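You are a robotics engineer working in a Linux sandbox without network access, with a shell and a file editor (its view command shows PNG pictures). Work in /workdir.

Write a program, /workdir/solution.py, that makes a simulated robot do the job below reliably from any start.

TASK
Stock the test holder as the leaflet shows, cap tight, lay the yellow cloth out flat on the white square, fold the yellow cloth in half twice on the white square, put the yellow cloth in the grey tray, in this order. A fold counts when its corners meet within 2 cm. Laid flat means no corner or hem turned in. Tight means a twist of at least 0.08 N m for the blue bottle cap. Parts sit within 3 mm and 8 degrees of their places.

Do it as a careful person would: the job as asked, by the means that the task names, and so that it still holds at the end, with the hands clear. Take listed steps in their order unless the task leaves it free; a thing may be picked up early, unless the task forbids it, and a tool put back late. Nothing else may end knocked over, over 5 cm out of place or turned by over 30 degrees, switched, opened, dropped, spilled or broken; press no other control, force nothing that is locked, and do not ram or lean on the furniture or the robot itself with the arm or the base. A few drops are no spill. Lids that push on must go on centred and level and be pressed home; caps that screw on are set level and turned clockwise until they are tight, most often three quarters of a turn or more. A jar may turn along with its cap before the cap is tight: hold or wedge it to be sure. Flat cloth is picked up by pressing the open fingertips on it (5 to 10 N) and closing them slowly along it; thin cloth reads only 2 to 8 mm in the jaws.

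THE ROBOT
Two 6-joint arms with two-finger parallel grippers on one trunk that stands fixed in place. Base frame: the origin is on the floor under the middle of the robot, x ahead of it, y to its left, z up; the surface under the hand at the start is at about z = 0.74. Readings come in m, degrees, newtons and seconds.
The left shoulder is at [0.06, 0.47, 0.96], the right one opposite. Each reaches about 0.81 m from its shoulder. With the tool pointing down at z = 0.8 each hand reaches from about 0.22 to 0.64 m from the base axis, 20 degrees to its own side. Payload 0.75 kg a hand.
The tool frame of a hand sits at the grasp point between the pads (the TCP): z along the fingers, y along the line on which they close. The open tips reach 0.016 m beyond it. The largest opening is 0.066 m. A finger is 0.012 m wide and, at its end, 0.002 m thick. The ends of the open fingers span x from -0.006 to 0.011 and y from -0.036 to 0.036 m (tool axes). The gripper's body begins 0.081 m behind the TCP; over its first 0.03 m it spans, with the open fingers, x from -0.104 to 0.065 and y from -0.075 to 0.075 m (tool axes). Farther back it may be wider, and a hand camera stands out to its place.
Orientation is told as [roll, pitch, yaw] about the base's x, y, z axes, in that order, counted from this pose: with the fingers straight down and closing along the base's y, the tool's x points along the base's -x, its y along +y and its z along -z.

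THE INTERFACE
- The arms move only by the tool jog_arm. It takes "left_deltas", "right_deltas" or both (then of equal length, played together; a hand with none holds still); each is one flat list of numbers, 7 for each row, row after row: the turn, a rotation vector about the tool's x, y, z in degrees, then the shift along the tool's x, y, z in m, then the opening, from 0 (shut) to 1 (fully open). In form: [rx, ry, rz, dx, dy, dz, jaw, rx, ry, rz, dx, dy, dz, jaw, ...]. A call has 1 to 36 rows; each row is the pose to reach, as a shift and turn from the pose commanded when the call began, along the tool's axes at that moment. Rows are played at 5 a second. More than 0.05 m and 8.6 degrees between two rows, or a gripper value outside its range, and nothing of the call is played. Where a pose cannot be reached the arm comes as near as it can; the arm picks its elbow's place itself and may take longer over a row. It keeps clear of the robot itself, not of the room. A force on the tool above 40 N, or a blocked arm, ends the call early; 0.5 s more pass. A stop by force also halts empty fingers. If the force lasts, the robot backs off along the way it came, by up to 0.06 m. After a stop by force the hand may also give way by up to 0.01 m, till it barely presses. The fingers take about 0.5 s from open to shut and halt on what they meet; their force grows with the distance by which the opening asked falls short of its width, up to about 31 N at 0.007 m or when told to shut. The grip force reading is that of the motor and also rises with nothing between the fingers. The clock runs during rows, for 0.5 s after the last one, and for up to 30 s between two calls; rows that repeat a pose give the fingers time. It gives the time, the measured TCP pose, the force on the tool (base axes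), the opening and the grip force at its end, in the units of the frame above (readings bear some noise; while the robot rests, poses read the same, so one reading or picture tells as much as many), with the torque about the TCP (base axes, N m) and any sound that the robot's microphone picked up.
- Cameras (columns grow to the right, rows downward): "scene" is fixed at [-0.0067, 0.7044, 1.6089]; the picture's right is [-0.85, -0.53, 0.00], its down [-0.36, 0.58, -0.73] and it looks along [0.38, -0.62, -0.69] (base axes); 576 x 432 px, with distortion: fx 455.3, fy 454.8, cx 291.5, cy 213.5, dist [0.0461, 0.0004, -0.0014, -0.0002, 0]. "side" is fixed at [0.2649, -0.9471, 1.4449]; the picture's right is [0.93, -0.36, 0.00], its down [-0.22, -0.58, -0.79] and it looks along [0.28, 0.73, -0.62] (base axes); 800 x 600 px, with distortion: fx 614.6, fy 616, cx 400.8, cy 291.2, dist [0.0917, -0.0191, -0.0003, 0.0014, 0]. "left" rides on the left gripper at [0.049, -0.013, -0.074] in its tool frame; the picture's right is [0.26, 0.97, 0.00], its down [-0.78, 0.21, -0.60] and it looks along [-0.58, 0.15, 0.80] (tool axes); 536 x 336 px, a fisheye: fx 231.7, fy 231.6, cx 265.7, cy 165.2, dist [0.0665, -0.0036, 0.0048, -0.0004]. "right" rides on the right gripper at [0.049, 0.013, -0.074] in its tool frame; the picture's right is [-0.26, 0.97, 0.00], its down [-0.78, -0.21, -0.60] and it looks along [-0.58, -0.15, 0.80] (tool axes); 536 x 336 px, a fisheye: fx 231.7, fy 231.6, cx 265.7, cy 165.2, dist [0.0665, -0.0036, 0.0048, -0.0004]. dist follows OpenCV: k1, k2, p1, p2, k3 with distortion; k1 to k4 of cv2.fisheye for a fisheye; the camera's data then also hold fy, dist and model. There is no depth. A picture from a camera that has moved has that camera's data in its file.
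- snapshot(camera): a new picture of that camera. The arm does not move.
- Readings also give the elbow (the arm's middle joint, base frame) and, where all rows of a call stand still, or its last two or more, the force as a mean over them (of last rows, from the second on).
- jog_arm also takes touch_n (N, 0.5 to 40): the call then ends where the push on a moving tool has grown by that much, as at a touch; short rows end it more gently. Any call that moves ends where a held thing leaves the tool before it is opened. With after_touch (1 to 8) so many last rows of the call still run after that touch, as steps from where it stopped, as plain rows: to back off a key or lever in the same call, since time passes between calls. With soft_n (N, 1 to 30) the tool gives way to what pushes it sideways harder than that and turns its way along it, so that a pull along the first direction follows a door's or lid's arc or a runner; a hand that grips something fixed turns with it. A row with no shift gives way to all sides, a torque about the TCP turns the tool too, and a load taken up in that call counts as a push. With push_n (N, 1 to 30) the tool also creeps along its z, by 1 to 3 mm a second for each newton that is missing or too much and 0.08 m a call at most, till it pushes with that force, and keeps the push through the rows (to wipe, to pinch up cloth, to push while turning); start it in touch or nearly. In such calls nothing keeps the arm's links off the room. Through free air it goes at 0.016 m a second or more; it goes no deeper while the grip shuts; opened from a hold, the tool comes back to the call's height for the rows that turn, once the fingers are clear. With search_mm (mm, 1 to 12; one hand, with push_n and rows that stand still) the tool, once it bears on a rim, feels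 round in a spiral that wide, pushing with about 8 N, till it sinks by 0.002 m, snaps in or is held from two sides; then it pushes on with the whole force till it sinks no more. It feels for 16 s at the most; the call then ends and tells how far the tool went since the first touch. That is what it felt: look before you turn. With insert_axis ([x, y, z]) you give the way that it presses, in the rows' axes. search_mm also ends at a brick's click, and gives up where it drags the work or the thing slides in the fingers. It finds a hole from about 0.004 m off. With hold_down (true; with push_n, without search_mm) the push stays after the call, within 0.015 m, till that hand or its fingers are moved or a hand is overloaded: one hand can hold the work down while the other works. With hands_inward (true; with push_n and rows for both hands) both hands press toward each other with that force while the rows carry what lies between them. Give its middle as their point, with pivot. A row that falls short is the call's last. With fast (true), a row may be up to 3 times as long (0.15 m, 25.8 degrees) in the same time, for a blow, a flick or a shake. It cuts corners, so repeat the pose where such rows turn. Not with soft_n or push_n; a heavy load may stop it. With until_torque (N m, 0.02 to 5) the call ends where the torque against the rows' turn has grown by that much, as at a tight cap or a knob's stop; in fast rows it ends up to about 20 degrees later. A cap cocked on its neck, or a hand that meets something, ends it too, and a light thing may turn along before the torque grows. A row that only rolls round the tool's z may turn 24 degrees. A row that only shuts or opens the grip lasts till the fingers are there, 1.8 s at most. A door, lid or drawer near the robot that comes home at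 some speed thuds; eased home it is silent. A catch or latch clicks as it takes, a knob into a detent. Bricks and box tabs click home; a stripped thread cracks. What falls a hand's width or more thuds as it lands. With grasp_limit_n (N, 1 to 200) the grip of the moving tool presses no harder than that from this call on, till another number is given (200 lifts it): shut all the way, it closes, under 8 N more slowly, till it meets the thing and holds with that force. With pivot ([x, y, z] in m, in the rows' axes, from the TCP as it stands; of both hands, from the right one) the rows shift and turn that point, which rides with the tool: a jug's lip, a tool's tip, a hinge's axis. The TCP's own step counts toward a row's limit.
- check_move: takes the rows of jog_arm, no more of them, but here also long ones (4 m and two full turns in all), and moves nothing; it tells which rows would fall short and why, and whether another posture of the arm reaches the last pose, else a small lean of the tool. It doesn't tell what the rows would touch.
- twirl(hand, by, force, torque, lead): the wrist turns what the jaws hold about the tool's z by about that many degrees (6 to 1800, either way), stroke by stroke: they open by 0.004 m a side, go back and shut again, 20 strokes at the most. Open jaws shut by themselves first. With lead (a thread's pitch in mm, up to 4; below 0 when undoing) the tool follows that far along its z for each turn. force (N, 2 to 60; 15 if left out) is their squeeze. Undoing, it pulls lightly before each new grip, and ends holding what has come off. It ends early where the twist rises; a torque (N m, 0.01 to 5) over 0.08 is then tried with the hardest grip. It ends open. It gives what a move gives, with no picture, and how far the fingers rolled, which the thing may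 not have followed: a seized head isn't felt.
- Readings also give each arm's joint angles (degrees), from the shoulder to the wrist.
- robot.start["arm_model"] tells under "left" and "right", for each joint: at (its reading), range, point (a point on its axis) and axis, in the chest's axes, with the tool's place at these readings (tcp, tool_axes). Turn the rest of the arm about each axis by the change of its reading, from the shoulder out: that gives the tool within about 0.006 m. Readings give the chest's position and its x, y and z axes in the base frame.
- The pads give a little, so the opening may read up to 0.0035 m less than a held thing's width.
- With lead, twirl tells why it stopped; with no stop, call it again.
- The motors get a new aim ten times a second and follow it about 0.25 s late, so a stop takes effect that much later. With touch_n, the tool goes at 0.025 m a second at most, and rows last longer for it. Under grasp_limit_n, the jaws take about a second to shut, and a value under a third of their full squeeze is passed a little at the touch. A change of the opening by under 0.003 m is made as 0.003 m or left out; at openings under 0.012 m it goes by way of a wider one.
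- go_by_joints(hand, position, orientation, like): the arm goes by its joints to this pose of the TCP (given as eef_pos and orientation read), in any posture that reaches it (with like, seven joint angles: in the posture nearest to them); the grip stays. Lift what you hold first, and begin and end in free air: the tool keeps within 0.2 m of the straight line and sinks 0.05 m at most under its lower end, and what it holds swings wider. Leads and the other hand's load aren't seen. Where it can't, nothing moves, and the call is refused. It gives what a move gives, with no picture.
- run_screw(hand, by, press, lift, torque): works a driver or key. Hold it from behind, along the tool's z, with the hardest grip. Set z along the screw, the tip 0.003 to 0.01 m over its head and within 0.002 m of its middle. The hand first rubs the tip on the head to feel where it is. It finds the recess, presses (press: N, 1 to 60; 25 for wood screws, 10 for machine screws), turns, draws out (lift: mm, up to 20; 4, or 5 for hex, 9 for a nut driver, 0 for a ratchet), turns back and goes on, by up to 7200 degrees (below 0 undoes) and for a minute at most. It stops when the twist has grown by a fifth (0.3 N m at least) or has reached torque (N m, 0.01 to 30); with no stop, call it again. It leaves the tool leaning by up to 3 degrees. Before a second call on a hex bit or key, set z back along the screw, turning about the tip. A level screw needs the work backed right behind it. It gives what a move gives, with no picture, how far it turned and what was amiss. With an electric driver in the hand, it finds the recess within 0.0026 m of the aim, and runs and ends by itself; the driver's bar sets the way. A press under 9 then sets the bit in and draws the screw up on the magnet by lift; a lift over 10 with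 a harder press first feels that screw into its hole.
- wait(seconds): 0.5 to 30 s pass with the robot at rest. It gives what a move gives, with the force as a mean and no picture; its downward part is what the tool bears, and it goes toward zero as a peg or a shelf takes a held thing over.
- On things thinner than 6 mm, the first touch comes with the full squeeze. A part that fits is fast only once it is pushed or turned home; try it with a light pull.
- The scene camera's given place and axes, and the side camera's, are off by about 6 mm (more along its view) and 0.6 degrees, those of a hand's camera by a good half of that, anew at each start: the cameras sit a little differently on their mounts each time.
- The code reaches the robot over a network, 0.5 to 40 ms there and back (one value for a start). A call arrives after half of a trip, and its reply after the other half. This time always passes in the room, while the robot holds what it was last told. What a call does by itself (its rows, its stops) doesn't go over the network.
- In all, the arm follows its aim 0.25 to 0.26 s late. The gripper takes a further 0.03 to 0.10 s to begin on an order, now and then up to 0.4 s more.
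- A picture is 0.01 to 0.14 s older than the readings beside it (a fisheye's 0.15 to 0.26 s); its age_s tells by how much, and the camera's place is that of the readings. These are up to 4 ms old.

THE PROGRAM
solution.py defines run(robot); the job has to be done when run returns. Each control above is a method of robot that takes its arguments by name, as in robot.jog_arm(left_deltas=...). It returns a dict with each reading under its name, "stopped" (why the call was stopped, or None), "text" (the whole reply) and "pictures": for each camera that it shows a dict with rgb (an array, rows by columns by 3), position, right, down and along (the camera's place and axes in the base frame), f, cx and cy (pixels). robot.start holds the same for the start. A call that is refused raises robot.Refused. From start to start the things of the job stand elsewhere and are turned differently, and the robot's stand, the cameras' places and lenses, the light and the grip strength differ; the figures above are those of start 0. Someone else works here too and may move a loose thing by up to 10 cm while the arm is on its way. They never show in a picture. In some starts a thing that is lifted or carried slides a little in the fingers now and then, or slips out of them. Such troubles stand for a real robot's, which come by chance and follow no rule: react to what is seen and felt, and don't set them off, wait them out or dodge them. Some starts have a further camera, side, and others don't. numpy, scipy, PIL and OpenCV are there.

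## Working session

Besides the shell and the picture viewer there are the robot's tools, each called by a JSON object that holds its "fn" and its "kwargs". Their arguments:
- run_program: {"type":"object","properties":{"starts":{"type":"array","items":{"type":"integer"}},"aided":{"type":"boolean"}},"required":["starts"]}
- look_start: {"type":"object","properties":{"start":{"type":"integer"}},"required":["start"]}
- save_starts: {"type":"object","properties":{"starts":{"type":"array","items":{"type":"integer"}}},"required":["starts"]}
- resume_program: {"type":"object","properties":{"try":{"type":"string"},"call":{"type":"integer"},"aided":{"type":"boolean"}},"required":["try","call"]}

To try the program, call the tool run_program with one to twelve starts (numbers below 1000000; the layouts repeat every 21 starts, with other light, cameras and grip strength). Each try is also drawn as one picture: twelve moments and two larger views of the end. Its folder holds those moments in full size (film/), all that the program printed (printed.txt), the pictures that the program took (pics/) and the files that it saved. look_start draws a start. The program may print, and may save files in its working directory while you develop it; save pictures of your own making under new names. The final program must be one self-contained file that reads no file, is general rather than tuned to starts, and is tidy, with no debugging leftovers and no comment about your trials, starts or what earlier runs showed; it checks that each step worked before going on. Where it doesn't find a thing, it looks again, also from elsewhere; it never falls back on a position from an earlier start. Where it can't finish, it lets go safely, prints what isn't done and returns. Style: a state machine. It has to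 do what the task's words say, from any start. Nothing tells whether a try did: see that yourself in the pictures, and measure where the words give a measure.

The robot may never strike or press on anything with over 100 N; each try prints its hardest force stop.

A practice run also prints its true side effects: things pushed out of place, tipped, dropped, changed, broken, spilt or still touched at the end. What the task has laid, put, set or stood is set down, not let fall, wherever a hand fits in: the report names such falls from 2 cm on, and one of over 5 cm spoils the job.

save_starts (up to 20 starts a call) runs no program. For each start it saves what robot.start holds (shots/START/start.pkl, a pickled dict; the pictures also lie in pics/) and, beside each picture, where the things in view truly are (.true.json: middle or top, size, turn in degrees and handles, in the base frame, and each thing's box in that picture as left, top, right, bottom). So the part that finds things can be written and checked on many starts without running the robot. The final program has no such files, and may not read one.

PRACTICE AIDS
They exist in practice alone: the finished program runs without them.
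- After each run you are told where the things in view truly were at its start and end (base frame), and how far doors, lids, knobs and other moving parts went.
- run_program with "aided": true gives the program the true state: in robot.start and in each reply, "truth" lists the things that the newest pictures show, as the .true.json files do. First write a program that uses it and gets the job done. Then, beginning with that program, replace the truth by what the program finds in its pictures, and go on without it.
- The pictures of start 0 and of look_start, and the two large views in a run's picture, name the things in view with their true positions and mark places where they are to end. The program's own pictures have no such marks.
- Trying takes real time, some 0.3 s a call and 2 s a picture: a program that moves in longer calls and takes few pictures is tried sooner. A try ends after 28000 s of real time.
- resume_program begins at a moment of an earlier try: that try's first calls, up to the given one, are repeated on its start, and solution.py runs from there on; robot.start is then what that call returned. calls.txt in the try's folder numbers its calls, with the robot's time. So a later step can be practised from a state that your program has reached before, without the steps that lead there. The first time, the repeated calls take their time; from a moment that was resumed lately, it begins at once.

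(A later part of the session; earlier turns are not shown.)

```bash
cd /workdir; cat src/j_job.py; cat tools/clog.py
```

```text
# ---------------------------------------------------------------- the job

class Job:
    """The state machine. Each state does one step, checks it, and gives the state that follows.

    survey -> choose_part -> pick_up -> (drag | set_down | seat | put_cap_on -> tighten_cap) -> check_part -> choose_part ...
    -> inspect_cloth -> (spread | fold | fold_again | stow) -> inspect_cloth ... -> check_holder -> finish

    A fault in any state leads to recover, and from there to a new look at the bench or at the cloth.
    """

    MOST_SURVEYS, MOST_CLOTH_LOOKS = 12, 40
    SURVEY_SHIFTS = np.array([[0.0, 0.0, 0.0], [-0.02, 0.04, 0.01], [0.01, -0.04, 0.02]])

    def __init__(self, robot):
        self.place = Workplace(robot)
        self.hands = Hands(self.place)
        self.goal = self.carry = self.spreading = self.outline = self.cloth_at = self.course = None
        self.cap_tight = self.stowed = False
        self.folds = -1
        self.surveys = self.misses = self.cloth_looks = 0

    def run(self):
        state = self.survey
        while state:
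            note(state=state)
            try:
                state = state()
            except Exception as fault:
                print(f"{state.__name__.replace('_', ' ')}: {fault}")
                note(fault=fault)
                state = self.recover

    def open_goals(self):
        return [goal for goal in self.place.goals if goal not in self.place.seated or goal.shape is CAP and not self.cap_tight]

    @property
    def stocked(self):
        return bool(self.place.goals) and not self.open_goals()

    # ---- the holder

    def survey(self):
        place = self.place
        if self.surveys == self.MOST_SURVEYS:
            return self.finish
        self.surveys += 1
        views = place.look_round(self.SURVEY_SHIFTS[(self.surveys - 1) % len(self.SURVEY_SHIFTS)])
        if not place.calibrated:
            place.calibrate(views)
        place.find_fixtures(views)
        place.take_stock(views)
        self.cap_tight &= place.goals[1] in place.seated
        self.spreading = self.spreading or Spreading(self.hands)
        if place.heap.any():
            self.cloth_at = np.median(BENCH_GRID.xy[place.heap > 0], axis=0)
        note(survey=self)
        return self.choose_part

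    def choose_part(self):
        """Plan the next carry for the first part of the leaflet that is not yet in its place."""
        place = self.place
        if self.stocked:
            return self.inspect_cloth
        self.goal = goal = self.open_goals()[0]
        if goal in place.seated:
            place.seated.remove(goal)
            place.loose.append(Body(CAP, goal.at(0.002)))
        parts = sorted((part for part in place.loose if part.shape is goal.shape), key=lambda part: norm(part.middle - goal.foot))
        for roomy, part in itertools.product((True, False), parts):
            with contextlib.suppress(Failed):
                self.carry = Carry(place, Planner(place, part, goal, roomy).next_transfer())
                note(carry=self.carry)
                return self.pick_up
        self.misses += 1
        print(f"the {goal.shape.name} is " + ("out of reach" if parts else "not to be seen"))
        return self.survey if self.misses % 2 else self.uncover

    def uncover(self):
        """Lift the cloth aside, for a part may lie under it or too near it."""
        place, outline = self.place, self.hands.find(self.cloth_spots(), 0.003)
        spots = [self.spreading.home + [x, y] for x in (-0.07, 0.0) for y in (-0.1, -0.05, 0.0, 0.05, 0.1)]
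        things = [outline.centre, place.tray.origin[:2]] + [part.middle[:2] for part in place.loose]
        self.cloth_at = max(spots, key=lambda spot: norm(np.array(things) - spot).min())
        Lift.plan(self.hands, outline, self.cloth_at).run()
        return self.survey

    def pick_up(self):
        transfer = self.carry.transfer
        self.carry.pick_up()
        self.misses = 0
        if self.carry.way_nearer() is not None:
            return self.drag
        if transfer.target is not self.goal:
            return self.set_down
        if self.goal.shape is not CAP:
            return self.seat
        return self.tighten_cap if norm(transfer.part.foot - self.goal.foot) < 0.003 else self.put_cap_on

    def drag(self):
        self.carry.drag(self.carry.way_nearer())
        return self.survey

    def set_down(self):
        self.carry.set_down()
        return self.choose_part

    def seat(self):
        self.carry.seat()
        return self.check_part

    def put_cap_on(self):
        self.carry.set_on_bottle()
        return self.tighten_cap

    def tighten_cap(self):
        self.carry.held = None
        self.cap_tight = Capping(self.place, self.carry.arm).tighten()
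        self.carry.let_go()
        return self.check_part

    def check_part(self):
        if not self.place.sits([self.place.look(self.carry.arm)], self.goal):
            raise Moved(f"the {self.goal.shape.name} is not seen in its place")
        self.place.seated.append(self.goal)
        if self.goal.shape is CAP and not self.cap_tight:
            raise Failed("the cap is not tight yet")
        return self.choose_part

    # ---- the cloth

    def cloth_spots(self):
        square, tray = self.place.square.origin[:2], self.place.tray.origin[:2]
        return [spot for spot in (self.cloth_at, (square + tray) / 2, square, tray) if spot is not None]

    def inspect_cloth(self):
        place = self.place
        if self.cloth_looks == self.MOST_CLOTH_LOOKS:
            return self.finish
        self.cloth_looks += 1
        place.heap[:] = 0.0
        self.outline = outline = self.hands.find(self.cloth_spots(), 0.003 + 0.002 * max(self.folds, 0))
        self.cloth_at = outline.centre
        note(outline=outline, job=self)
        return self.judge_cloth

    def judge_cloth(self):
        """Each fold counts only if the stage before it was seen on the square."""
        place, folds, hems = self.place, self.outline.folds(self.spreading.leniency), self.hands.point(self.outline.border)
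        on_square = np.abs(place.square.own(hems)[:, :2]).max() < Square.HALF + (0.012 if folds else 0.007)
        if self.folds == 2 and self.outline.is_quarter():
            self.stowed = np.abs(place.tray.own(hems)[:, :2]).max() < Tray.HALF + 0.015
            return self.check_holder if self.stowed else self.stow
        self.stowed = False
        if folds is not None and folds <= self.folds + 1 and on_square:
            self.folds = folds
            return (self.fold, self.fold_again, self.stow)[folds]
        self.folds = -1
        return self.spread

    def spread(self):
        self.cloth_at = self.spreading.step(self.outline)
        return self.inspect_cloth

    def fold(self):
        return self.follow(lambda: FirstFold.plan(self.hands, self.outline))

    def fold_again(self):
        return self.follow(lambda: SecondFold.plan(self.hands, self.outline))

    def stow(self):
        if norm(self.outline.centre - self.place.tray.origin[:2]) > 0.25:
            self.place.find_tray()
        return self.follow(lambda: Stow.plan(self.hands, self.outline, self.course if isinstance(self.course, Stow) else None))

    def follow(self, plan):
        """Run a course with the cloth; where there is none from how it lies, it is laid out anew."""
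        try:
            self.course = plan()
        except NoWay as fault:
            print(fault)
            self.folds = -1
            return self.spread
        note(course=self.course)
        self.course.run()
        self.cloth_at = self.course.middle
        return self.inspect_cloth

    # ---- the end

    def check_holder(self):
        place = self.place
        views = place.look_at(place.holder.origin)
        place.seated = [goal for goal in place.goals if place.sits(views, goal)]
        return self.finish if self.stocked else self.survey

    def put_down(self):
        if self.carry and self.carry.held:
                self.carry.put_back()
            self.carry.held = None
        for arm in self.place.arms:
                self.place.free(arm)

    def recover(self):
        self.put_down()
        return self.inspect_cloth if self.stocked else self.survey

    def finish(self):
        self.put_down()
            self.place.park_both()
        steps = {"stock the test holder": self.place.goals and len(self.place.seated) == len(self.place.goals),
                 "tighten the cap": self.cap_tight, "lay the cloth out flat": self.folds >= 0,
                 "fold the cloth twice": self.folds == 2, "put the cloth in the tray": self.stowed}
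        left = [step for step, done in steps.items() if not done]
        print("Not done: " + ", ".join(left) if left else "The job is done.")


def run(robot):
    Job(robot).run()
import sys,re
for run in sys.argv[1:]:
    print('===',run); L=open(f'/workdir/runs/{run}/out.txt').read().split('\n')
    k=[i for i,l in enumerate(L) if 'CLOTH' in l]
    if not k: continue
    out=''
    for l in L[k[0]:]:
        l=re.sub(r'\s+',' ',l.replace(', ',',')).strip()
        if 'CLOTH' in l: out+='\n'+(lambda x:x if eval(x.split()[2])<0.56 and x.split()[1]!='None' or 'released' in out[-500:] else ' '.join(x.split()[:4]))(re.sub(r' tray \d+','',re.sub(r'^(\d+) [\d.]+ CLOTH',r'\1',l)))
        elif l.startswith('true'):
            m=re.match(r'true open ([\d.]+) top (\d+) d3 (\S+) dxy (\S+) z (\S+)',l)
            if m: out+=f' |T {m[1]} top{m[2]}'+(f' d{m[3]}' if float(m[1])<0.56 and eval(m[3])[0]<60 else '')
        elif re.match(r'(Lay|Tow|Fold|Flip|Stow|Slide|Lift)',l): out+=' > '+l.split()[0]+' '+l.split()[1]+(' near' if 'way [-1' in l else ' far' if re.search(r'way \[ ?1',l) else '')
        elif l.startswith('took'): out+=' t'+','.join(str(round(float(x)*1e3,1)) for x in re.findall(r"',([\d.]+)\)",l))
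        elif l.startswith('stretch'): out+=' s'+l.split()[2]
        elif l.startswith(('lead stopped','down','tray','FAULT')): out+=' '+l[:4]+'!' if l.startswith(('lead','FAULT')) else ''
        elif l.startswith('shut'): out+=' shut'+l.split()[-2]
        elif l.startswith('VAR'): out+=' '+l
        elif l.startswith(('sits','slid','spots','tips','Keyboard')) or ' tip [' in l: pass
        elif l.startswith(('pressed','stroked','short')): out+=' '+l[:2]+str([round(float(x)) for x in l[l.index('[')+1:l.index(']')].split()]).replace(' ','')
        elif l.startswith(('released','stroke ','nudged','rise','carried','left')): out+='\n     '+re.sub(r' \d+ top',' top',l).replace('corners ','')
        elif l and '['+l[:70]+']' not in out[-200:]: out+=' ['+l[:70]+']'
    print(out.strip())
```

```bash
cd /workdir; python3 tools/clog.py 067_start118 067_start122 067_start124 067_start127 | cut -c1-260
```

```text
=== 067_start118
264 None 0.26 [335,-184] |T 0.28 top57 > Tow 3.2 t2.0
287 None 0.41 [466,45] |T 0.42 top42 > Lay 0.8 near [closing stopped [('stopped in row 8 (right hand): the held thing left ] t2.8,2.2 s0.145
319 None 0.53 [344,54] |T 0.53 top34 > Lay 1.1 far [closing stopped [('stopped in row 10 (right hand): the held thing left] [closing stopped [('stopped in row 7 (right hand): the held thing left ] t2.6,2.0 s0.178
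350 None 0.59 [485,31] |T 0.6 top34 > Lay 0.7 near [closing stopped [('stopped in row 8 (right hand): the held thing left ] t2.4,2.0 s0.217
384 None 0.71 [344,39] |T 0.69 top26 > Lay 1.0 far t1.8,2.0 s0.228
410 None 0.75 [485,31] |T 0.75 top24 > Lay 0.5 near t2.2,2.2 s0.244
437 None 0.81 [354,25] |T 0.78 top25 > Slide 0.3 pr[-3,-1,2] sh[4,10,0]
455 0 1.01 [447,64] |T 0.98 top14 [FirstFold 2.9 [('l',[447,184],90),('r',[443,-53],90)] turn -90 way [ 0] [edge [-6.5 -6.5 -6.5 -6.5 -6.5]] [edge [-8.5 -8.5 -8.5 -8.5 -8.5]] [closing stopped [('stopped in row 8 (left hand): the held thing left t] t2.2,2.0
484 1 0.52 [436,103] 1 [263,262,257] [130,128,126] gaps [6,4,5,12] sq 134 |T 0.51 top11 d[6,14,248,254,257,263] [SecondFold 3.1 [('l',[331,157],91),('r',[334,56],91)] turn 0 way [1. 0] [fold again: the right arm is in the way of the other] FAUL!
507 1 0.5 [436,103] 0 [261,259,257] [126,123,121] gaps [5,4,11,9] sq 135 |T 0.51 top11 d[6,14,248,254,257,263] [SecondFold 2.9 [('l',[330,155],90),('r',[334,58],90)] turn 0 way [ 1. ] [fold again: the right arm is in the way of the other] FAUL!
526 1 0.5 [436,103] 0 [261,259,257] [125,123,123] gaps [5,4,13,9] sq 135 |T 0.51 top11 d[6,14,248,254,257,263] [SecondFold 2.9 [('l',[330,155],90),('r',[334,59],90)] turn 0 way [ 1. ] [fold again: the right arm is in the way of the other] FAUL!
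545 1 0.5 [436,103] 0 [261,259,257] [125,124,123] gaps [5,4,13,9] sq 134 |T 0.51 top11 d[6,14,248,254,257,263] [SecondFold 2.9 [('l',[331,155],90),('r',[334,59],90)] turn 0 way [ 1. ] [fold again: the right arm is in the way of the other] FAUL!
564 1 0.5 [436,103] 0 [261,259,255] [125,123,123] gaps [5,4,11,9] sq 135 |T 0.51 top11 d[6,14,248,254,257,263] [SecondFold 2.9 [('l',[330,155],90),('r',[334,59],90)] turn 0 way [ 1. ] [fold again: the right arm is in the way of the other] FAUL!
583 1 0.5 [436,103] 0 [261,259,257] [125,123,123] gaps [5,4,13,9] sq 135 |T 0.51 top11 d[6,14,248,254,257,263] [SecondFold 2.9 [('l',[330,155],90),('r',[335,59],90)] turn 0 way [ 1. ] [fold again: the right arm is in the way of the other] FAUL!
602 1 0.5 [436,103] 0 [261,259,255] [125,123,123] gaps [5,4,13,9] sq 134 |T 0.51 top11 d[6,14,248,254,257,263] [SecondFold 2.9 [('l',[331,155],90),('r',[334,59],90)] turn 0 way [ 1. ] [fold again: the right arm is in the way of the other] FAUL!
625 1 0.5 [436,103] 0 [261,259,255] [125,124,123] gaps [5,4,13,9] sq 135 |T 0.51 top11 d[6,14,248,254,257,263] [SecondFold 2.9 [('l',[330,155],90),('r',[334,59],90)] turn 0 way [ 1. ] [fold again: the right arm is in the way of the other] FAUL!
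648 1 0.5 [436,103] 0 [261,259,257] [125,124,123] gaps [5,4,13,9] sq 135 |T 0.51 top11 d[6,14,248,254,257,263] [SecondFold 2.9 [('l',[330,155],90),('r',[334,59],90)] turn 0 way [ 1. ] [fold again: the right arm is in the way of the other] FAUL!
667 1 0.5 [436,103] 0 [261,259,255] [126,123,123] gaps [5,4,11,9] sq 135 |T 0.51 top11 d[6,14,248,254,257,263] [SecondFold 2.9 [('l',[330,155],90),('r',[334,58],90)] turn 0 way [ 1. ] [fold again: the right arm is in the way of the other] FAUL!
686 1 0.5 [436,103] 0 [261,259,257] [126,123,123] gaps [5,4,11,9] sq 135 |T 0.51 top11 d[6,14,248,254,257,263] [SecondFold 2.9 [('l',[330,155],90),('r',[335,58],90)] turn 0 way [ 1. ] [fold again: the right arm is in the way of the other] FAUL!
705 1 0.5 [436,103] 0 [261,260,257] [125,123,124] gaps [5,4,11,9] sq 134 |T 0.51 top11 d[6,14,248,254,257,263] [SecondFold 2.9 [('l',[331,155],90),('r',[335,59],90)] turn 0 way [ 1. ] [fold again: the right arm is in the way of the other] FAUL!
728 1 0.5 [436,103] 0 [261,259,257] [125,123,124] gaps [5,4,11,9] sq 135 |T 0.51 top11 d[6,14,248,254,257,263] [SecondFold 2.9 [('l',[330,155],90),('r',[334,59],90)] turn 0 way [ 1. ] [fold again: the right arm is in the way of the other] FAUL!
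747 1 0.5 [436,103] 0 [261,259,257] [125,123,123] gaps [5,4,13,9] sq 134 |T 0.51 top11 d[6,14,248,254,257,263] [SecondFold 2.9 [('l',[331,155],90),('r',[335,59],90)] turn 0 way [ 1. ] [fold again: the right arm is in the way of the other] FAUL!
766 1 0.5 [436,103] 0 [261,259,257] [125,124,123] gaps [5,4,11,9] sq 135 |T 0.51 top11 d[6,14,248,254,257,263] [SecondFold 2.9 [('l',[330,155],90),('r',[334,59],90)] turn 0 way [ 1. ] [fold again: the right arm is in the way of the other] FAUL!
785 1 0.5 [436,103] 0 [261,259,255] [125,123,123] gaps [5,4,13,9] sq 135 |T 0.51 top11 d[6,14,248,254,257,263] [SecondFold 2.9 [('l',[330,155],90),('r',[334,59],90)] turn 0 way [ 1. ] [fold again: the right arm is in the way of the other] FAUL!
804 1 0.5 [436,103] 0 [261,259,255] [125,123,121] gaps [5,4,11,9] sq 135 |T 0.51 top11 d[6,14,248,254,257,263] [SecondFold 2.9 [('l',[330,154],90),('r',[334,58],90)] turn 0 way [ 1. ] [fold again: the right arm is in the way of the other] FAUL!
823 1 0.5 [436,103] 0 [261,259,257] [125,124,123] gaps [5,4,13,9] sq 135 |T 0.51 top11 d[6,14,248,254,257,263] [SecondFold 2.9 [('l',[330,155],90),('r',[335,59],90)] turn 0 way [ 1. ] [fold again: the right arm is in the way of the other] FAUL!
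842 1 0.5 [436,103] 0 [261,259,257] [125,123,124] gaps [5,4,11,9] sq 135 |T 0.51 top11 d[6,14,248,254,257,263] [SecondFold 2.9 [('l',[330,155],90),('r',[335,59],90)] turn 0 way [ 1. ] [fold again: the right arm is in the way of the other] FAUL!
861 1 0.5 [436,103] 0 [261,259,255] [125,123,121] gaps [5,4,13,9] sq 134 |T 0.51 top11 d[6,14,248,254,257,263] [SecondFold 2.9 [('l',[332,155],90),('r',[334,59],90)] turn 0 way [ 1. ] [fold again: the right arm is in the way of the other] FAUL!
880 1 0.5 [436,103] 0 [261,259,255] [125,123,123] gaps [5,4,11,9] sq 135 |T 0.51 top11 d[6,14,248,254,257,263] [SecondFold 2.9 [('l',[330,155],90),('r',[334,59],90)] turn 0 way [ 1. ] [fold again: the right arm is in the way of the other] FAUL!
903 1 0.5 [436,103] 0 [261,259,257] [125,123,123] gaps [5,4,13,9] sq 135 |T 0.51 top11 d[6,14,248,254,257,263] [SecondFold 2.9 [('l',[330,155],90),('r',[334,59],90)] turn 0 way [ 1. ] [fold again: the right arm is in the way of the other] FAUL!
922 1 0.5 [436,103] 0 [262,259,255] [126,123,123] gaps [5,4,11,9] sq 135 |T 0.51 top11 d[6,14,248,254,257,263] [SecondFold 2.9 [('l',[330,155],90),('r',[334,58],90)] turn 0 way [ 1. ] [fold again: the right arm is in the way of the other] FAUL!
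941 1 0.5 [436,103] 0 [261,259,255] [125,124,123] gaps [5,4,11,9] sq 135 |T 0.51 top11 d[6,14,248,254,257,263] [SecondFold 2.9 [('l',[330,155],90),('r',[334,59],90)] turn 0 way [ 1. ] [fold again: the right arm is in the way of the other] FAUL!
960 1 0.5 [436,103] 0 [261,259,257] [125,124,123] gaps [5,5,14,9] sq 135 |T 0.51 top11 d[6,14,248,254,257,263] [SecondFold 2.9 [('l',[330,155],90),('r',[335,59],90)] turn 0 way [ 1. ] [fold again: the right arm is in the way of the other] FAUL!
979 1 0.5 [436,103] 0 [261,259,257] [126,123,123] gaps [5,4,13,9] sq 135 |T 0.51 top11 d[6,14,248,254,257,263] [SecondFold 2.9 [('l',[330,155],90),('r',[334,58],90)] turn 0 way [ 1. ] [fold again: the right arm is in the way of the other] FAUL!
998 1 0.5 [436,103] 0 [261,259,257] [125,123,123] gaps [5,4,11,9] sq 135 |T 0.51 top11 d[6,14,248,254,257,263] [SecondFold 2.9 [('l',[330,155],90),('r',[334,59],90)] turn 0 way [ 1. ] [fold again: the right arm is in the way of the other] FAUL!
1017 1 0.5 [436,103] 0 [261,259,257] [125,123,123] gaps [5,4,11,9] sq 135 |T 0.51 top11 d[6,14,248,254,257,263] [SecondFold 2.9 [('l',[330,155],90),('r',[334,59],90)] turn 0 way [ 1. ] [fold again: the right arm is in the way of the other] FAUL!
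1036 1 0.5 [436,103] 0 [261,259,256] [125,123,124] gaps [5,4,13,9] sq 134 |T 0.51 top11 d[6,14,248,254,257,263] [SecondFold 2.9 [('l',[331,155],90),('r',[334,59],90)] turn 0 way [ 1. ] [fold again: the right arm is in the way of the other] FAUL!
1055 1 0.5 [436,103] 0 [261,259,255] [125,123,123] gaps [5,4,11,9] sq 134 |T 0.51 top11 d[6,14,248,254,257,263] [SecondFold 2.9 [('l',[331,155],90),('r',[334,59],90)] turn 0 way [ 1. ] [fold again: the right arm is in the way of the other] FAUL!
1074 1 0.5 [436,103] 0 [262,259,257] [125,124,123] gaps [5,4,13,9] sq 134 |T 0.51 top11 d[6,14,248,254,257,263] [SecondFold 2.9 [('l',[331,155],90),('r',[334,59],90)] turn 0 way [ 1. ] [fold again: the right arm is in the way of the other] FAUL!
1097 1 0.5 [436,103] 0 [261,259,257] [126,123,123] gaps [5,4,11,9] sq 135 |T 0.51 top11 d[6,14,248,254,257,263] [SecondFold 2.9 [('l',[330,155],90),('r',[334,58],90)] turn 0 way [ 1. ] [fold again: the right arm is in the way of the other] FAUL! [Not done: fol
=== 067_start122
270 None 0.25 [330,-181] |T 0.26 top62 > Tow 0.7 t2.5
291 None 0.29 [487,71] |T 0.3 top48 d[40,102,122,142,151,235] > Lay 1.0 near [closing stopped [('stopped in row 8 (left hand): the held thing left t] [closing stopped [('stopped in row 5 (left hand): the held thing left t] t2.0,2.0 s0.29
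326 None 0.52 [293,18] |T 0.5 top27 d[48,211,217,236,255,342] > Tow 0.7 t2.3
347 None 0.45 [493,39] |T 0.47 top28 d[23,203,214,218,228,343] > Lay 3.7 far [closing stopped [('stopped in row 14 (left hand): the held thing left ] t1.5,1.9 s0.184
378 None 0.35 [508,46] |T 0.37 top37 d[37,195,201,204,238,266] > Lay 4.1 near t1.8,0.0 t4.5 s0.222
408 None 0.33 [273,17] |T 0.34 top37 d[26,136,157,200,210,302] > Tow 0.6 t2.2
429 None 0.39 [508,39] |T 0.42 top30 d[29,197,215,215,219,280] > Lay 3.2 near [closing stopped [('stopped in row 16 (left hand): the held thing left ] t2.1,2.2 s0.267
460 None 0.39 [281,23] |T 0.39 top25 d[52,172,189,203,223,339] > Tow 0.8 [closing stopped [('stopped in row 12 (left hand): the held thing left ] t2.1
489 None 0.36 [500,43] |T 0.37 top31 > Lay 2.3 near [closing stopped [('stopped in row 17 (left hand): the held thing left ] t1.7,1.9 s0.299
519 None 0.44 [286,28] |T 0.43 top20 > Tow 0.7 t2.1
540 None 0.37 [509,43] |T 0.38 top35 > Lay 3.9 far t1.4,1.8 s0.142
568 None 0.47 [481,72] |T 0.48 top37 > Lay 1.7 near [closing stopped [('stopped in row 16 (left hand): the held thing left ] [closing stopped [('stopped in row 2 (right hand): the held thing left ] t3.2,2.3 s0.198
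605 None 0.77 [345,39] |T 0.73 top23 > Slide 0.3 pr[0,-1,0] sh[3,6,0]
623 None 0.98 [431,68] |T 0.93 top14 > Slide 0.4 pr[1,-1,0] sh[-2,1,0]
641 None 0.96 [408,90] |T 0.92 top15 > Lay 0.6 far t1.8,2.2 s0.239
667 None 0.86 [470,19] |T 0.82 top28 > Lay 0.6 near t2.1,2.0 s0.218
691 None 0.77 [346,42] |T 0.74 top30 > Slide 0.3 pr[0,0,-1] sh[5,4,0]
709 None 0.98 [416,59] |T 0.95 top15 > Slide 0.2 pr[1,1,3] sh[8,-9,0] sh[3,-5,0] sh[-5,6,0]
729 0 1.02 [433,50] |T 0.97 top15 > Slide 0.4 pr[0,0,0] sh[0,1,0]
747 0 1.03 [420,66] |T 0.98 top15 > Slide 0.2 pr[-1,0,-2] sh[4,8,0] sh[4,8,0] sh[2,5,0] sh[-3,-5,0]
768 None 1.0 [431,79] |T 0.95 top13 > Slide 0.3 pr[-2,-1,0] sh[-2,1,0]
786 0 1.02 [426,82] |T 0.98 top15 [FirstFold 2.9 [('l',[414,200],-87),('r',[430,-38],93)] turn -93 way [ ] [edge [-10.5 -10.5 -10. -10. -10. ]] [edge [-5.5 -8. -9. -9.5 -9. ]] t1.8,1.9
812 1 0.52 [427,110] -1 [261,261,259] [131,125,126] gaps [5,4,10,5] sq 132 |T 0.5 top14 d[11,18,248,252,258,262] [SecondFold 3.4 [('l',[327,168],89),('r',[321,66],89)] turn 0 way [ 1. ] [edge [1. 0.5 1. ]] [edge [-1.5 -1.5 -2.5 -4.5 -6.5]] [edge [3. 3. 2. 2. 1
838 1 0.47 [433,110] 0 [255,247,239] [123,119,125] gaps [13,7,11,13] sq 131 |T 0.47 top23 d[24,25,229,242,245,259] [SecondFold 3.4 [('l',[337,162],90),('r',[339,68],90)] turn 0 way [1. 0] [fold again: the right arm is in the way of the other] FAUL! [STOPPED] [
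=== 067_start124
310 None 0.36 [385,-99] |T 0.37 top56 > Tow 1.0 t1.9
337 None 0.5 [458,73] |T 0.49 top37 > Lay 1.2 far [closing stopped [('stopped in row 8 (left hand): the held thing left t] [closing stopped [('stopped in row 3 (left hand): the held thing left t] [closing stopped [('stopped in row 6 (right hand): the held thin
374 None 0.39 [544,52] |T 0.36 top34 > Lay 3.3 near t2.0,1.7 s0.212
402 None 0.69 [327,36] |T 0.68 top27 > Lay 1.1 far t2.0,2.2 s0.225
430 None 0.79 [469,36] |T 0.77 top23 > Lay 0.4 near [closing stopped [('stopped in row 14 (left hand): the held thing left ] t1.5,1.9 s0.238
460 None 0.82 [353,41] |T 0.78 top17 > Slide 0.3 pr[-1,1,2] sh[6,11,0] sh[1,8,0]
479 0 1.02 [440,74] |T 0.97 top13 > Slide 0.4 pr[0,1,0] sh[0,-1,0]
497 None 1.0 [399,115] |T 0.95 top14 > Slide 0.5 pr[-1,3,0] sh[1,-2,0]
515 None 0.99 [385,130] |T 0.94 top14 > Slide 0.2 pr[0,1,3] sh[4,15,0] sh[4,14,0] sh[0,4,0]
535 0 1.06 [436,175] |T 1.0 top8 [FirstFold 2.6 [('l',[433,296],-90),('r',[431,52],90)] turn -90 way [ 0] [edge [-5.5 -5.5 -5.5 -5.5 -5. ]] [edge [-3. -4.5 -5.5 -6.5 -7. ]] [closing stopped [('stopped in row 8 (right hand): the held thing left ] t1.9,1.7
564 1 0.53 [433,124] -2 [264,261,261] [127,129,131] gaps [3,4,6,9] sq 141 |T 0.51 top6 d[2,4,257,257,257,257] [SecondFold 3.5 [('l',[328,178],88),('r',[324,80],88)] turn 0 way [ 0.9] [edge [-0.5 -0.5 -0.5 -1. ]] [edge [0.5 0.5 1. 1. 1. ]] [edge [2.5 2.5 2.5 2.
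590 1 0.5 [434,122] 0 [255,249,247] [120,125,128] gaps [9,3,4,8] sq 139 |T 0.5 top15 d[3,6,251,253,255,257] [SecondFold 3.7 [('l',[328,172],90),('r',[336,81],90)] turn 0 way [1. 0] [fold again: the right arm is in the way of the other] FAUL!
609 1 0.5 [434,122] 0 [255,249,247] [120,125,129] gaps [9,4,4,8] sq 139 |T 0.5 top15 d[3,6,251,253,255,257] [SecondFold 3.7 [('l',[328,172],90),('r',[336,81],90)] turn 0 way [1. 0] [fold again: the right arm is in the way of the other] FAUL!
632 1 0.5 [434,122] 0 [255,251,247] [121,125,127] gaps [9,3,3,8] sq 139 |T 0.5 top15 d[3,6,251,253,255,257] [SecondFold 3.7 [('l',[328,173],90),('r',[336,81],90)] turn 0 way [1. 0] [fold again: the right arm is in the way of the other] FAUL!
651 1 0.5 [434,122] 0 [255,249,247] [121,125,129] gaps [9,4,4,8] sq 139 |T 0.5 top15 d[3,6,251,253,255,257] [SecondFold 3.7 [('l',[328,173],90),('r',[336,81],90)] turn 0 way [1. 0] [fold again: the right arm is in the way of the other] FAUL!
670 1 0.5 [434,122] 0 [255,249,247] [121,126,127] gaps [9,4,5,11] sq 139 |T 0.5 top15 d[3,6,251,253,255,257] [SecondFold 3.5 [('l',[329,173],90),('r',[337,81],90)] turn 0 way [ 1. ] [fold again: the right arm is in the way of the other] FAUL!
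689 1 0.5 [434,122] -1 [255,249,247] [121,125,127] gaps [9,4,4,10] sq 139 |T 0.5 top15 d[3,6,251,253,255,257] [SecondFold 3.5 [('l',[329,173],89),('r',[337,81],89)] turn 0 way [ 1. ] [fold again: the right arm is in the way of the other] FAUL!
708 1 0.5 [434,122] -1 [255,249,247] [121,127,129] gaps [9,4,4,10] sq 139 |T 0.5 top15 d[3,6,251,253,255,257] [SecondFold 3.5 [('l',[329,172],89),('r',[337,80],89)] turn 0 way [ 1. ] [fold again: the right arm is in the way of the other] FAUL!
727 1 0.5 [434,122] 0 [255,249,247] [121,125,130] gaps [9,4,4,8] sq 139 |T 0.5 top15 d[3,6,251,253,255,257] [SecondFold 3.7 [('l',[328,173],90),('r',[336,81],90)] turn 0 way [1. 0] [fold again: the right arm is in the way of the other] FAUL!
746 1 0.5 [434,122] 0 [255,251,247] [121,125,127] gaps [9,4,4,8] sq 139 |T 0.5 top15 d[3,6,251,253,255,257] [SecondFold 3.7 [('l',[328,173],90),('r',[336,81],90)] turn 0 way [1. 0] [fold again: the right arm is in the way of the other] FAUL!
765 1 0.5 [434,122] 0 [255,249,247] [121,125,127] gaps [10,4,4,8] sq 139 |T 0.5 top15 d[3,6,251,253,255,257] [SecondFold 3.7 [('l',[328,173],90),('r',[336,81],90)] turn 0 way [1. 0] [fold again: the right arm is in the way of the other] FAUL!
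784 1 0.5 [434,122] 0 [255,249,247] [122,125,129] gaps [9,4,3,8] sq 139 |T 0.5 top15 d[3,6,251,253,255,257] [SecondFold 3.5 [('l',[328,173],90),('r',[336,80],90)] turn 0 way [1. 0] [fold again: the right arm is in the way of the other] FAUL!
803 1 0.5 [434,122] 0 [255,249,247] [122,126,130] gaps [9,4,4,7] sq 139 |T 0.5 top15 d[3,6,251,253,255,257] [SecondFold 3.5 [('l',[328,173],90),('r',[336,80],90)] turn 0 way [1. 0] [fold again: the right arm is in the way of the other] FAUL!
826 1 0.5 [434,122] 0 [255,249,247] [121,125,129] gaps [9,4,4,8] sq 139 |T 0.5 top15 d[3,6,251,253,255,257] [SecondFold 3.7 [('l',[328,173],90),('r',[336,81],90)] turn 0 way [1. 0] [fold again: the right arm is in the way of the other] FAUL!
845 1 0.5 [434,122] 0 [255,251,247] [120,125,127] gaps [9,4,4,8] sq 139 |T 0.5 top15 d[3,6,251,253,255,257] [SecondFold 3.7 [('l',[328,172],90),('r',[336,81],90)] turn 0 way [1. 0] [fold again: the right arm is in the way of the other] FAUL!
868 1 0.5 [434,122] 0 [255,249,247] [121,125,127] gaps [9,4,3,8] sq 139 |T 0.5 top15 d[3,6,251,253,255,257] [SecondFold 3.7 [('l',[328,173],90),('r',[336,81],90)] turn 0 way [1. 0] [fold again: the right arm is in the way of the other] FAUL!
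887 1 0.5 [434,122] 0 [255,249,247] [121,125,127] gaps [10,4,3,8] sq 139 |T 0.5 top15 d[3,6,251,253,255,257] [SecondFold 3.7 [('l',[328,173],90),('r',[336,81],90)] turn 0 way [1. 0] [fold again: the right arm is in the way of the other] FAUL!
906 1 0.5 [434,122] 0 [255,251,247] [121,125,131] gaps [9,4,4,8] sq 139 |T 0.5 top15 d[3,6,251,253,255,257] [SecondFold 3.7 [('l',[328,173],90),('r',[336,81],90)] turn 0 way [1. 0] [fold again: the right arm is in the way of the other] FAUL!
925 1 0.5 [434,122] 0 [255,249,247] [121,125,129] gaps [9,4,4,8] sq 139 |T 0.5 top15 d[3,6,251,253,255,257] [SecondFold 3.7 [('l',[328,173],90),('r',[336,81],90)] turn 0 way [1. 0] [fold again: the right arm is in the way of the other] FAUL!
944 1 0.5 [434,122] 0 [255,249,248] [121,126,128] gaps [9,4,4,11] sq 139 |T 0.5 top15 d[3,6,251,253,255,257] [SecondFold 3.5 [('l',[329,173],90),('r',[337,81],90)] turn 0 way [ 1. ] [fold again: the right arm is in the way of the other] FAUL!
963 1 0.5 [434,122] 0 [255,249,247] [121,125,127] gaps [9,4,3,8] sq 139 |T 0.5 top15 d[3,6,251,253,255,257] [SecondFold 3.7 [('l',[328,173],90),('r',[336,81],90)] turn 0 way [1. 0] [fold again: the right arm is in the way of the other] FAUL!
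982 1 0.5 [434,122] 0 [255,249,247] [121,125,129] gaps [9,6,4,8] sq 139 |T 0.5 top15 d[3,6,251,253,255,257] [SecondFold 3.5 [('l',[328,172],90),('r',[336,80],90)] turn 0 way [1. 0] [fold again: the right arm is in the way of the other] FAUL!
1001 1 0.5 [434,122] 0 [255,249,247] [122,125,129] gaps [10,4,3,8] sq 139 |T 0.5 top15 d[3,6,251,253,255,257] [SecondFold 3.5 [('l',[328,173],90),('r',[336,80],90)] turn 0 way [1. 0] [fold again: the right arm is in the way of the other] FAUL!
1020 1 0.5 [434,122] -1 [255,249,247] [121,126,128] gaps [9,4,6,11] sq 139 |T 0.5 top15 d[3,6,251,253,255,257] [SecondFold 3.5 [('l',[329,173],89),('r',[337,81],89)] turn 0 way [ 1. ] [fold again: the right arm is in the way of the other] FAUL!
1039 1 0.5 [434,122] 0 [255,249,247] [122,125,129] gaps [10,4,4,8] sq 139 |T 0.5 top15 d[3,6,251,253,255,257] [SecondFold 3.5 [('l',[328,173],90),('r',[336,80],90)] turn 0 way [1. 0] [fold again: the right arm is in the way of the other] FAUL!
1058 1 0.5 [434,122] 0 [255,249,247] [121,125,127] gaps [9,4,3,8] sq 139 |T 0.5 top15 d[3,6,251,253,255,257] [SecondFold 3.7 [('l',[328,173],90),('r',[336,81],90)] turn 0 way [1. 0] [fold again: the right arm is in the way of the other] FAUL!
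1077 1 0.5 [434,122] 0 [255,251,247] [121,125,129] gaps [9,4,4,8] sq 139 |T 0.5 top15 d[3,6,251,253,255,257] [SecondFold 3.7 [('l',[328,173],90),('r',[336,81],90)] turn 0 way [1. 0] [fold again: the right arm is in the way of the other] FAUL!
1096 1 0.5 [434,122] 0 [255,251,247] [121,125,127] gaps [9,3,3,8] sq 139 |T 0.5 top15 d[3,6,251,253,255,257] [SecondFold 3.7 [('l',[328,173],90),('r',[336,81],90)] turn 0 way [1. 0] [fold again: the right arm is in the way of the other] FAUL!
1115 1 0.5 [434,122] -1 [255,249,248] [121,126,128] gaps [9,3,4,11] sq 139 |T 0.5 top15 d[3,6,251,253,255,257] [SecondFold 3.5 [('l',[329,173],89),('r',[337,81],89)] turn 0 way [ 1. ] [fold again: the right arm is in the way of the other] FAUL!
1134 1 0.5 [434,122] 0 [255,249,247] [122,126,130] gaps [10,4,4,8] sq 139 |T 0.5 top15 d[3,6,251,253,255,257] [STOPPED] [END 1134 2115.4]
=== 067_start127
445 None 0.26 [415,19] |T 0.28 top59 > Tow 0.7 t2.5
466 None 0.32 [475,161] |T 0.33 top49 d[39,106,137,170,171,209] > Lay 0.9 near [closing stopped [('stopped in row 9 (left hand): the held thing left t] [closing stopped [('stopped in row 4 (left hand): the held thing left t] t2.7,1.7 s0.153
500 None 0.41 [316,77] |T 0.41 top40 > Tow 0.2 t2.1
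527 None 0.7 [445,13] |T 0.68 top31 > Lay 0.7 near t2.5,2.1 s0.233
555 None 0.7 [337,59] |T 0.67 top34 > Lay 0.9 far t2.1,2.1 s0.241
580 None 0.86 [482,38] |T 0.79 top31 > Lay 0.3 near t2.1,2.1 s0.245
609 None 0.81 [351,48] |T 0.77 top25 > Slide 0.3 pr[0,0,3] sh[2,7,0]
627 None 1.02 [420,82] |T 0.96 top18 > Slide 0.2 pr[0,1,3] sh[2,9,0] sh[0,4,0]
646 None 0.99 [508,167] |T 0.95 top17 > Slide 0.4 pr[-1,-1,2] sh[0,2,0]
664 None 1.02 [417,261] |T 0.97 top17 > Slide 0.2 pr[0,0,3] sh[-7,-4,0] sh[-7,-5,0] sh[0,2,0]
684 0 1.01 [413,253] |T 0.94 top12 > Slide 0.5 pr[1,0,2] sh[-1,1,0]
702 0 1.03 [407,260] |T 0.99 top15 > Slide 0.2 pr[-1,1,3] sh[1,5,0] sh[-1,2,0]
721 0 1.02 [415,267] |T 0.97 top13 [FirstFold 5.8 [('l',[413,384],-89),('r',[410,150],83)] turn -91 way [ ] [edge [-6.5 -6.5 -6.5 -6.5 -7. ]] [edge [-11. -10.5 -10.5 -10.5 -10. ]] t2.3,2.1
747 1 0.53 [435,194] -1 [265,263,261] [128,131,119] gaps [9,6,12,6] sq 157 |T 0.51 top16 d[8,17,248,254,256,261] [SecondFold 3.2 [('l',[332,253],89),('r',[330,154],89)] turn 0 way [ 1.] [fold again: the right arm is in the way of the other] FAUL!
766 1 0.52 [436,193] -1 [263,259,261] [123,129,121] gaps [13,5,9,7] sq 160 |T 0.51 top16 d[8,17,248,254,256,261] [SecondFold 2.9 [('l',[332,250],89),('r',[331,156],89)] turn 0 way [ 1.] [fold again: the right arm is in the way of the other] FAUL!
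785 1 0.52 [436,193] -1 [263,260,261] [123,130,121] gaps [13,6,9,7] sq 160 |T 0.51 top16 d[8,17,248,254,256,261] [SecondFold 3.2 [('l',[332,251],89),('r',[331,157],89)] turn 0 way [ 1.] [fold again: the right arm is in the way of the other] FAUL!
804 1 0.52 [435,193] -1 [263,261,261] [123,127,121] gaps [13,6,9,7] sq 160 |T 0.51 top16 d[8,17,248,254,256,261] [SecondFold 3.1 [('l',[333,251],89),('r',[331,157],89)] turn 0 way [ 1.] [fold again: the right arm is in the way of the other] FAUL!
823 1 0.52 [435,193] -1 [263,261,261] [123,129,121] gaps [11,6,9,8] sq 160 |T 0.51 top16 d[8,17,248,254,256,261] [SecondFold 3.2 [('l',[333,250],89),('r',[330,156],89)] turn 0 way [ 1.] [fold again: the right arm is in the way of the other] FAUL!
846 1 0.52 [436,193] -1 [263,260,261] [124,131,121] gaps [13,6,9,8] sq 160 |T 0.51 top16 d[8,17,248,254,256,261] [SecondFold 2.9 [('l',[334,251],89),('r',[331,156],89)] turn 0 way [ 1.] [fold again: the right arm is in the way of the other] FAUL!
865 1 0.52 [436,194] -1 [263,259,261] [123,129,121] gaps [12,5,9,7] sq 159 |T 0.51 top16 d[8,17,248,254,256,261] [SecondFold 2.9 [('l',[333,250],89),('r',[331,156],89)] turn 0 way [ 1.] [fold again: the right arm is in the way of the other] FAUL!
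884 1 0.52 [436,193] -1 [263,260,261] [123,129,121] gaps [13,5,9,7] sq 160 |T 0.51 top16 d[8,17,248,254,256,261] [SecondFold 3.1 [('l',[334,251],89),('r',[331,157],89)] turn 0 way [ 1.] [fold again: the right arm is in the way of the other] FAUL!
907 1 0.52 [436,193] -1 [263,259,261] [123,129,121] gaps [13,6,10,7] sq 160 |T 0.51 top16 d[8,17,248,254,256,261] [SecondFold 2.9 [('l',[332,250],89),('r',[331,156],89)] turn 0 way [ 1.] [fold again: the right arm is in the way of the other] FAUL!
926 1 0.52 [436,193] -1 [263,261,261] [123,128,121] gaps [13,6,9,7] sq 160 |T 0.51 top16 d[8,17,248,254,256,261] [SecondFold 3.2 [('l',[333,250],89),('r',[331,156],89)] turn 0 way [ 1.] [fold again: the right arm is in the way of the other] FAUL!
945 1 0.52 [436,194] -1 [263,259,261] [123,131,121] gaps [12,6,9,7] sq 160 |T 0.51 top16 d[8,17,248,254,256,261] [SecondFold 2.9 [('l',[332,250],89),('r',[331,156],89)] turn 0 way [ 1.] [fold again: the right arm is in the way of the other] FAUL!
964 1 0.52 [435,193] -1 [263,260,261] [123,127,121] gaps [13,6,10,8] sq 160 |T 0.51 top16 d[8,17,248,254,256,261] [SecondFold 2.9 [('l',[333,250],89),('r',[330,156],89)] turn 0 way [ 1.] [fold again: the right arm is in the way of the other] FAUL!
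983 1 0.52 [436,193] -1 [263,259,259] [123,129,121] gaps [13,6,9,7] sq 160 |T 0.51 top16 d[8,17,248,254,256,261] [SecondFold 3.2 [('l',[333,251],89),('r',[331,157],89)] turn 0 way [ 1.] [fold again: the right arm is in the way of the other] FAUL!
1002 1 0.52 [436,193] -1 [263,259,261] [123,129,121] gaps [13,5,9,7] sq 160 |T 0.51 top16 d[8,17,248,254,256,261] [SecondFold 3.2 [('l',[334,251],89),('r',[331,157],89)] turn 0 way [ 1.] [fold again: the right arm is in the way of the other] FAUL!
1021 1 0.52 [436,193] -1 [263,261,259] [123,127,121] gaps [13,5,9,7] sq 160 |T 0.51 top16 d[8,17,248,254,256,261] [SecondFold 3.2 [('l',[332,250],89),('r',[331,156],89)] turn 0 way [ 1.] [fold again: the right arm is in the way of the other] FAUL!
1040 1 0.52 [436,193] -1 [263,260,261] [123,129,121] gaps [13,6,9,7] sq 160 |T 0.51 top16 d[8,17,248,254,256,261] [SecondFold 2.9 [('l',[333,250],89),('r',[331,156],89)] turn 0 way [ 1.] [fold again: the right arm is in the way of the other] FAUL! [STOPPED] [E
```

```bash
cd /workdir; python3 tools/clog.py 067_start121 067_start123 067_start134 | cut -c1-300; cat exp/w0.py | head -80
```

```text
=== 067_start121
383 None 0.37 [445,-134] |T 0.38 top58 > Tow 0.3 t3.0
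410 None 0.38 [473,79] |T 0.39 top47 d[31,146,153,177,180,203] > Lay 0.7 near t3.5,2.0 s0.251
440 None 0.43 [296,71] |T 0.43 top39 d[52,118,169,210,234,271] > Tow 0.3 [closing stopped [('stopped in row 13 (right hand): the held thing left] t1.8
469 None 0.85 [414,30] |T 0.82 top26 > Lay 0.5 near [closing stopped [('stopped in row 15 (right hand): the held thing left] t2.0,2.0 s0.241
499 None 0.82 [362,45] |T 0.78 top25 > Slide 0.3 pr[0,2,2] sh[5,12,0] sh[5,12,0] sh[-3,0,0]
519 None 0.98 [442,65] |T 0.94 top17 > Slide 0.2 pr[0,1,2] sh[5,14,0] sh[1,7,0] sh[-2,-1,0]
539 None 0.95 [463,82] |T 0.9 top16 > Slide 0.3 pr[-1,0,1] sh[0,1,0]
557 0 1.05 [440,105] |T 1.0 top9 > Slide 0.2 pr[1,0,3] sh[6,13,0] sh[5,13,0] sh[-4,-7,0]
577 0 1.02 [450,114] |T 0.97 top11 [FirstFold 2.9 [('l',[448,232],91),('r',[445,-7],91)] turn -91 way [ 0.] [edge [-7.5 -7.5 -7.5 -7. -7.5]] [edge [-6. -5.5 -5. -4.5 -4. ]] t2.0,1.8
603 1 0.52 [440,103] -1 [267,257,257] [127,125,127] gaps [4,8,8,6] sq 134 |T 0.52 top14 d[7,12,252,257,258,263] [SecondFold 3.2 [('l',[336,159],89),('r',[334,61],89)] turn 0 way [ 1. ] [edge [2.5 2. 2. 1.5]] [edge [ 0.5 0. -0.5 -0.5 -0.5]] [edge [ 0.5 0.5 -0.5 0. 0.5]] [edge [2. 2. 2.5 2.5 2.5]] shu
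633 2 0.26 [515,100] 0 [127,129,119] [135,127,133] gaps [4,18,16,4] sq 141 |T 0.24 top32 d[4,11,14,131,132,134] > Stow 1.5 shut-0.542 [scraped [('r',0.0022)]]
659 2 0.28 [368,-366] -12 [140,136,132] [134,132,127] gaps [6,8,11,13] sq 580 |T 0.27 top26 d[4,6,14,15,16,17] [The job is done.] [END 669 988.9]
=== 067_start123
319 None 0.28 [364,-226] |T 0.29 top58 > Tow 2.2 t2.7
340 None 0.32 [460,66] |T 0.32 top37 d[59,86,125,180,201,259] > Lay 1.6 near [closing stopped [('stopped in row 8 (right hand): the held thing left ] t3.0,1.9 s0.223
371 None 0.42 [285,60] |T 0.41 top40 > Tow 0.3 t1.9
392 None 0.78 [441,11] |T 0.75 top37 > Lay 0.8 near t2.3,2.3 s0.226
419 None 0.84 [359,32] |T 0.81 top23 > Slide 0.3 pr[0,2,3] sh[3,6,0]
437 None 0.99 [436,62] |T 0.96 top12 > Slide 0.3 pr[0,0,3] sh[0,1,0]
455 0 1.03 [429,72] |T 0.99 top9 [FirstFold 2.9 [('l',[425,189],91),('r',[429,-48],91)] turn -91 way [ 0] [edge [-8.5 -8.5 -8.5 -8. -8. ]] [edge [-7.5 -7.5 -7.5 -7.5 -7.5]] t1.5,1.9
481 1 0.52 [434,99] -1 [263,261,265] [128,123,125] gaps [2,7,10,6] sq 134 |T 0.51 top14 d[9,9,252,256,257,261] [SecondFold 3.2 [('l',[333,158],89),('r',[328,59],89)] turn 0 way [ 1. ] [fold again: the right arm is in the way of the other] FAUL!
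504 1 0.5 [434,99] -2 [262,259,261] [125,120,122] gaps [3,6,11,5] sq 133 |T 0.51 top14 d[9,9,252,256,257,261] [SecondFold 3.3 [('l',[333,156],88),('r',[328,60],88)] turn 0 way [ 0.9] [edge [0.5 1. 0.5 0.5]] [edge [-0.5 -0.5 -0.5 -1. -1.5]] [edge [-1. -1. -1.5 -1. -1. ]] [edge [1. 1. 1. 1. 1.5]] shut
532 2 0.26 [507,92] -3 [127,134,131] [137,127,131] gaps [7,14,15,9] sq 143 |T 0.26 top25 d[7,9,12,101,102,102] > Stow 1.4 shut0.58 [scraped [('r',0.0046)]]
557 2 0.28 [350,-403] -12 [138,135,133] [129,132,126] gaps [6,6,8,14] sq 573 |T 0.27 top26 d[4,11,15,102,103,103] [The job is done.] [END 567 857.6]
=== 067_start134
366 None 0.24 [377,-51] |T 0.25 top66 > Tow 0.2 t2.1
387 None 0.44 [480,75] |T 0.43 top44 > Lay 1.6 far t2.4,2.1 s0.176
413 None 0.62 [507,40] |T 0.59 top38 > Lay 2.9 near [closing stopped [('stopped in row 8 (right hand): the held thing left ] [closing stopped [('stopped in row 3 (left hand): the held thing left t] t2.1,2.4 s0.217
445 None 0.77 [353,29] |T 0.75 top27 > Slide 0.3 pr[-1,0,3] sh[3,10,0]
463 None 1.01 [440,55] |T 0.96 top18 > Slide 0.2 pr[-1,1,3] sh[3,9,0] sh[3,8,0] sh[3,8,0] sh[3,8,0]
484 None 1.01 [498,111] |T 0.97 top18 > Slide 0.3 pr[-1,1,2] sh[2,-1,0]
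502 None 0.98 [437,171] |T 0.94 top17 > Slide 0.2 pr[-1,1,3] sh[-6,-3,0] sh[-6,-3,0] sh[-6,-4,0] sh[-6,-4,0]
523 None 1.01 [434,167] |T 0.98 top14 > Slide 0.2 pr[0,-1,3] sh[-1,0,0]
541 None 1.01 [443,161] |T 0.98 top13 > Slide 0.3 pr[-1,0,1] sh[0,1,0]
559 None 1.0 [435,168] |T 0.96 top15 > Slide 0.2 pr[-1,2,3] sh[2,8,0] sh[2,8,0] sh[2,7,0] sh[1,4,0]
580 0 1.03 [440,172] |T 1.0 top9 [FirstFold 2.8 [('l',[439,289],90),('r',[438,54],90)] turn -90 way [ 0.] [edge [-11.5 -11.5 -11.5 -11.5 -11.5]] [edge [-9. -9. -9. -9. -9.]] t2.1,2.1
606 1 0.53 [437,114] -1 [261,263,261] [127,131,129] gaps [3,5,12,5] sq 137 |T 0.52 top13 d[2,22,243,244,256,257] [SecondFold 4.1 [('l',[332,169],89),('r',[330,71],89)] turn 0 way [ 1. ] [edge [0. 0. 0. 0.]] [edge [0.5 1. 1.5 2. 2.5]] [edge [1. 2. 4. 5.5 7. ]] [edge [0.5 0.5 1. 1. 1. ]] shut-0.952 [s
634 None 0.23 [521,112] |T 0.22 top30 d[20,21,25,27,28,30] > Lay 1.9 near t7.8,2.4 s0.106
658 None 0.25 [304,9] |T 0.25 top35 d[14,39,70,81,91,100] > Tow 0.6 t2.4
679 None 0.41 [468,42] |T 0.42 top33 > Lay 3.9 near t2.4,2.1 s0.309
713 None 0.55 [306,53] |T 0.54 top27 > Tow 1.0 far t1.8
740 None 0.71 [434,58] |T 0.68 top30 > Lay 5.0 far t1.8,2.4 s0.209
765 None 0.78 [489,24] |T 0.74 top32 > Lay 0.5 near [closing stopped [('stopped in row 15 (left hand): the held thing left ] t2.1,2.1 s0.233
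795 None 0.81 [356,35] |T 0.77 top22 > Slide 0.3 pr[-1,1,3] sh[2,7,0]
813 None 0.98 [437,66] |T 0.95 top18 > Slide 0.2 pr[-1,1,3] sh[2,9,0] sh[-2,-4,0]
832 None 0.98 [485,110] |T 0.96 top18 > Slide 0.3 pr[1,2,2] sh[3,-1,0]
850 0 1.04 [473,125] |T 0.99 top10 > Slide 0.3 pr[-1,0,2] sh[1,0,0]
868 0 1.03 [440,156] |T 1.0 top10 > Slide 0.3 pr[-1,1,1] sh[1,1,0]
886 0 1.03 [440,156] |T 1.0 top9 > Slide 0.3 pr[-2,2,1] sh[0,1,0]
904 0 1.03 [439,157] |T 1.0 top9 > Slide 0.3 pr[0,1,1] sh[0,0,0]
922 0 1.03 [432,165] |T 1.0 top10 [FirstFold 2.8 [('l',[431,282],90),('r',[428,45],90)] turn -90 way [ 0.] [edge [-10.5 -10.5 -10.5 -10.5 -10.5]] [edge [-10. -9.5 -10. -10. -10. ]] [closing stopped [('stopped in row 8 (left hand): the held thing left t] t2.1,2.1
951 1 0.52 [437,113] 0 [265,261,261] [124,128,128] gaps [4,6,6,6] sq 139 |T 0.52 top14 d[8,10,252,255,257,260] [SecondFold 4.0 [('l',[333,167],90),('r',[331,72],90)] turn 0 way [1. 0] [edge [-1.5 -1. -0.5]] [edge [-1. -1. -0.5 -0.5 1. ]] [edge [-1.5 -1.5 -1.5 -2. -2. ]] [edge [1. 1. 1.5 1.5 2. ]] sh
979 2 0.27 [501,110] -2 [131,131,131] [137,127,135] gaps [6,4,7,3] sq 143 |T 0.26 top26 d[5,9,11,145,148,151] > Stow 1.3 shut2.406 lead! [scraped [('r',0.0003)]] [stow: the fingers did not get hold of the cloth's edge] FAUL!
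1010 2 0.25 [501,109] 0 [129,129,120] [130,130,134] gaps [19,6,3,4] sq 144 |T 0.25 top26 d[9,10,11,148,153,155] > Stow 1.5 shut-0.454 [scraped [('r',0.0018)]]
1034 None 0.28 [367,-335] |T 0.27 top37 d[8,29,31,130,133,137] [The job is done.] [END 1044 1572.2]

# ---- watching the cloth
ST=int(re.search(r'start(\d+)',os.getcwd()).group(1)) if 'start' in os.getcwd() else 0; T0=time.time()
def minutes(): return (time.time()-T0)/60
def rel(label,arms,origin):
    rb=D.rb; t=rb.tag; rb.tag='snap '+label
    for a in arms: rb.snapshot(camera=a.hand)
    rb.tag=t; c=thing('yellow cloth')
    if not c: print('    ',label,'no truth'); return
    C=np.array(c['own_corners']); f=lambda X:str(mm([*(X[:2]-origin),X[2]-.74])).replace(' ','')
    print('    @',label,len(rb.log)+D.base,*[f'{a.opening*1e3:.1f}' for a in arms],'top',mm(c['top_z']-.74),*[f(x) for x in C],'max',mm(max(norm(x-y) for x in C for y in C)))
def after(cls,name,label,before=None):
    old=getattr(cls,name)
    def new(self,*a,**k):
        if before: before(self,*a)
        r=old(self,*a,**k); l=label(self,*a)
        if l: rel(l,[p.arm for p in self.pinches],np.mean([D.job.hands.tip(p.arm)[:2] for p in self.pinches],0))
        return r
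    setattr(cls,name,new)
```

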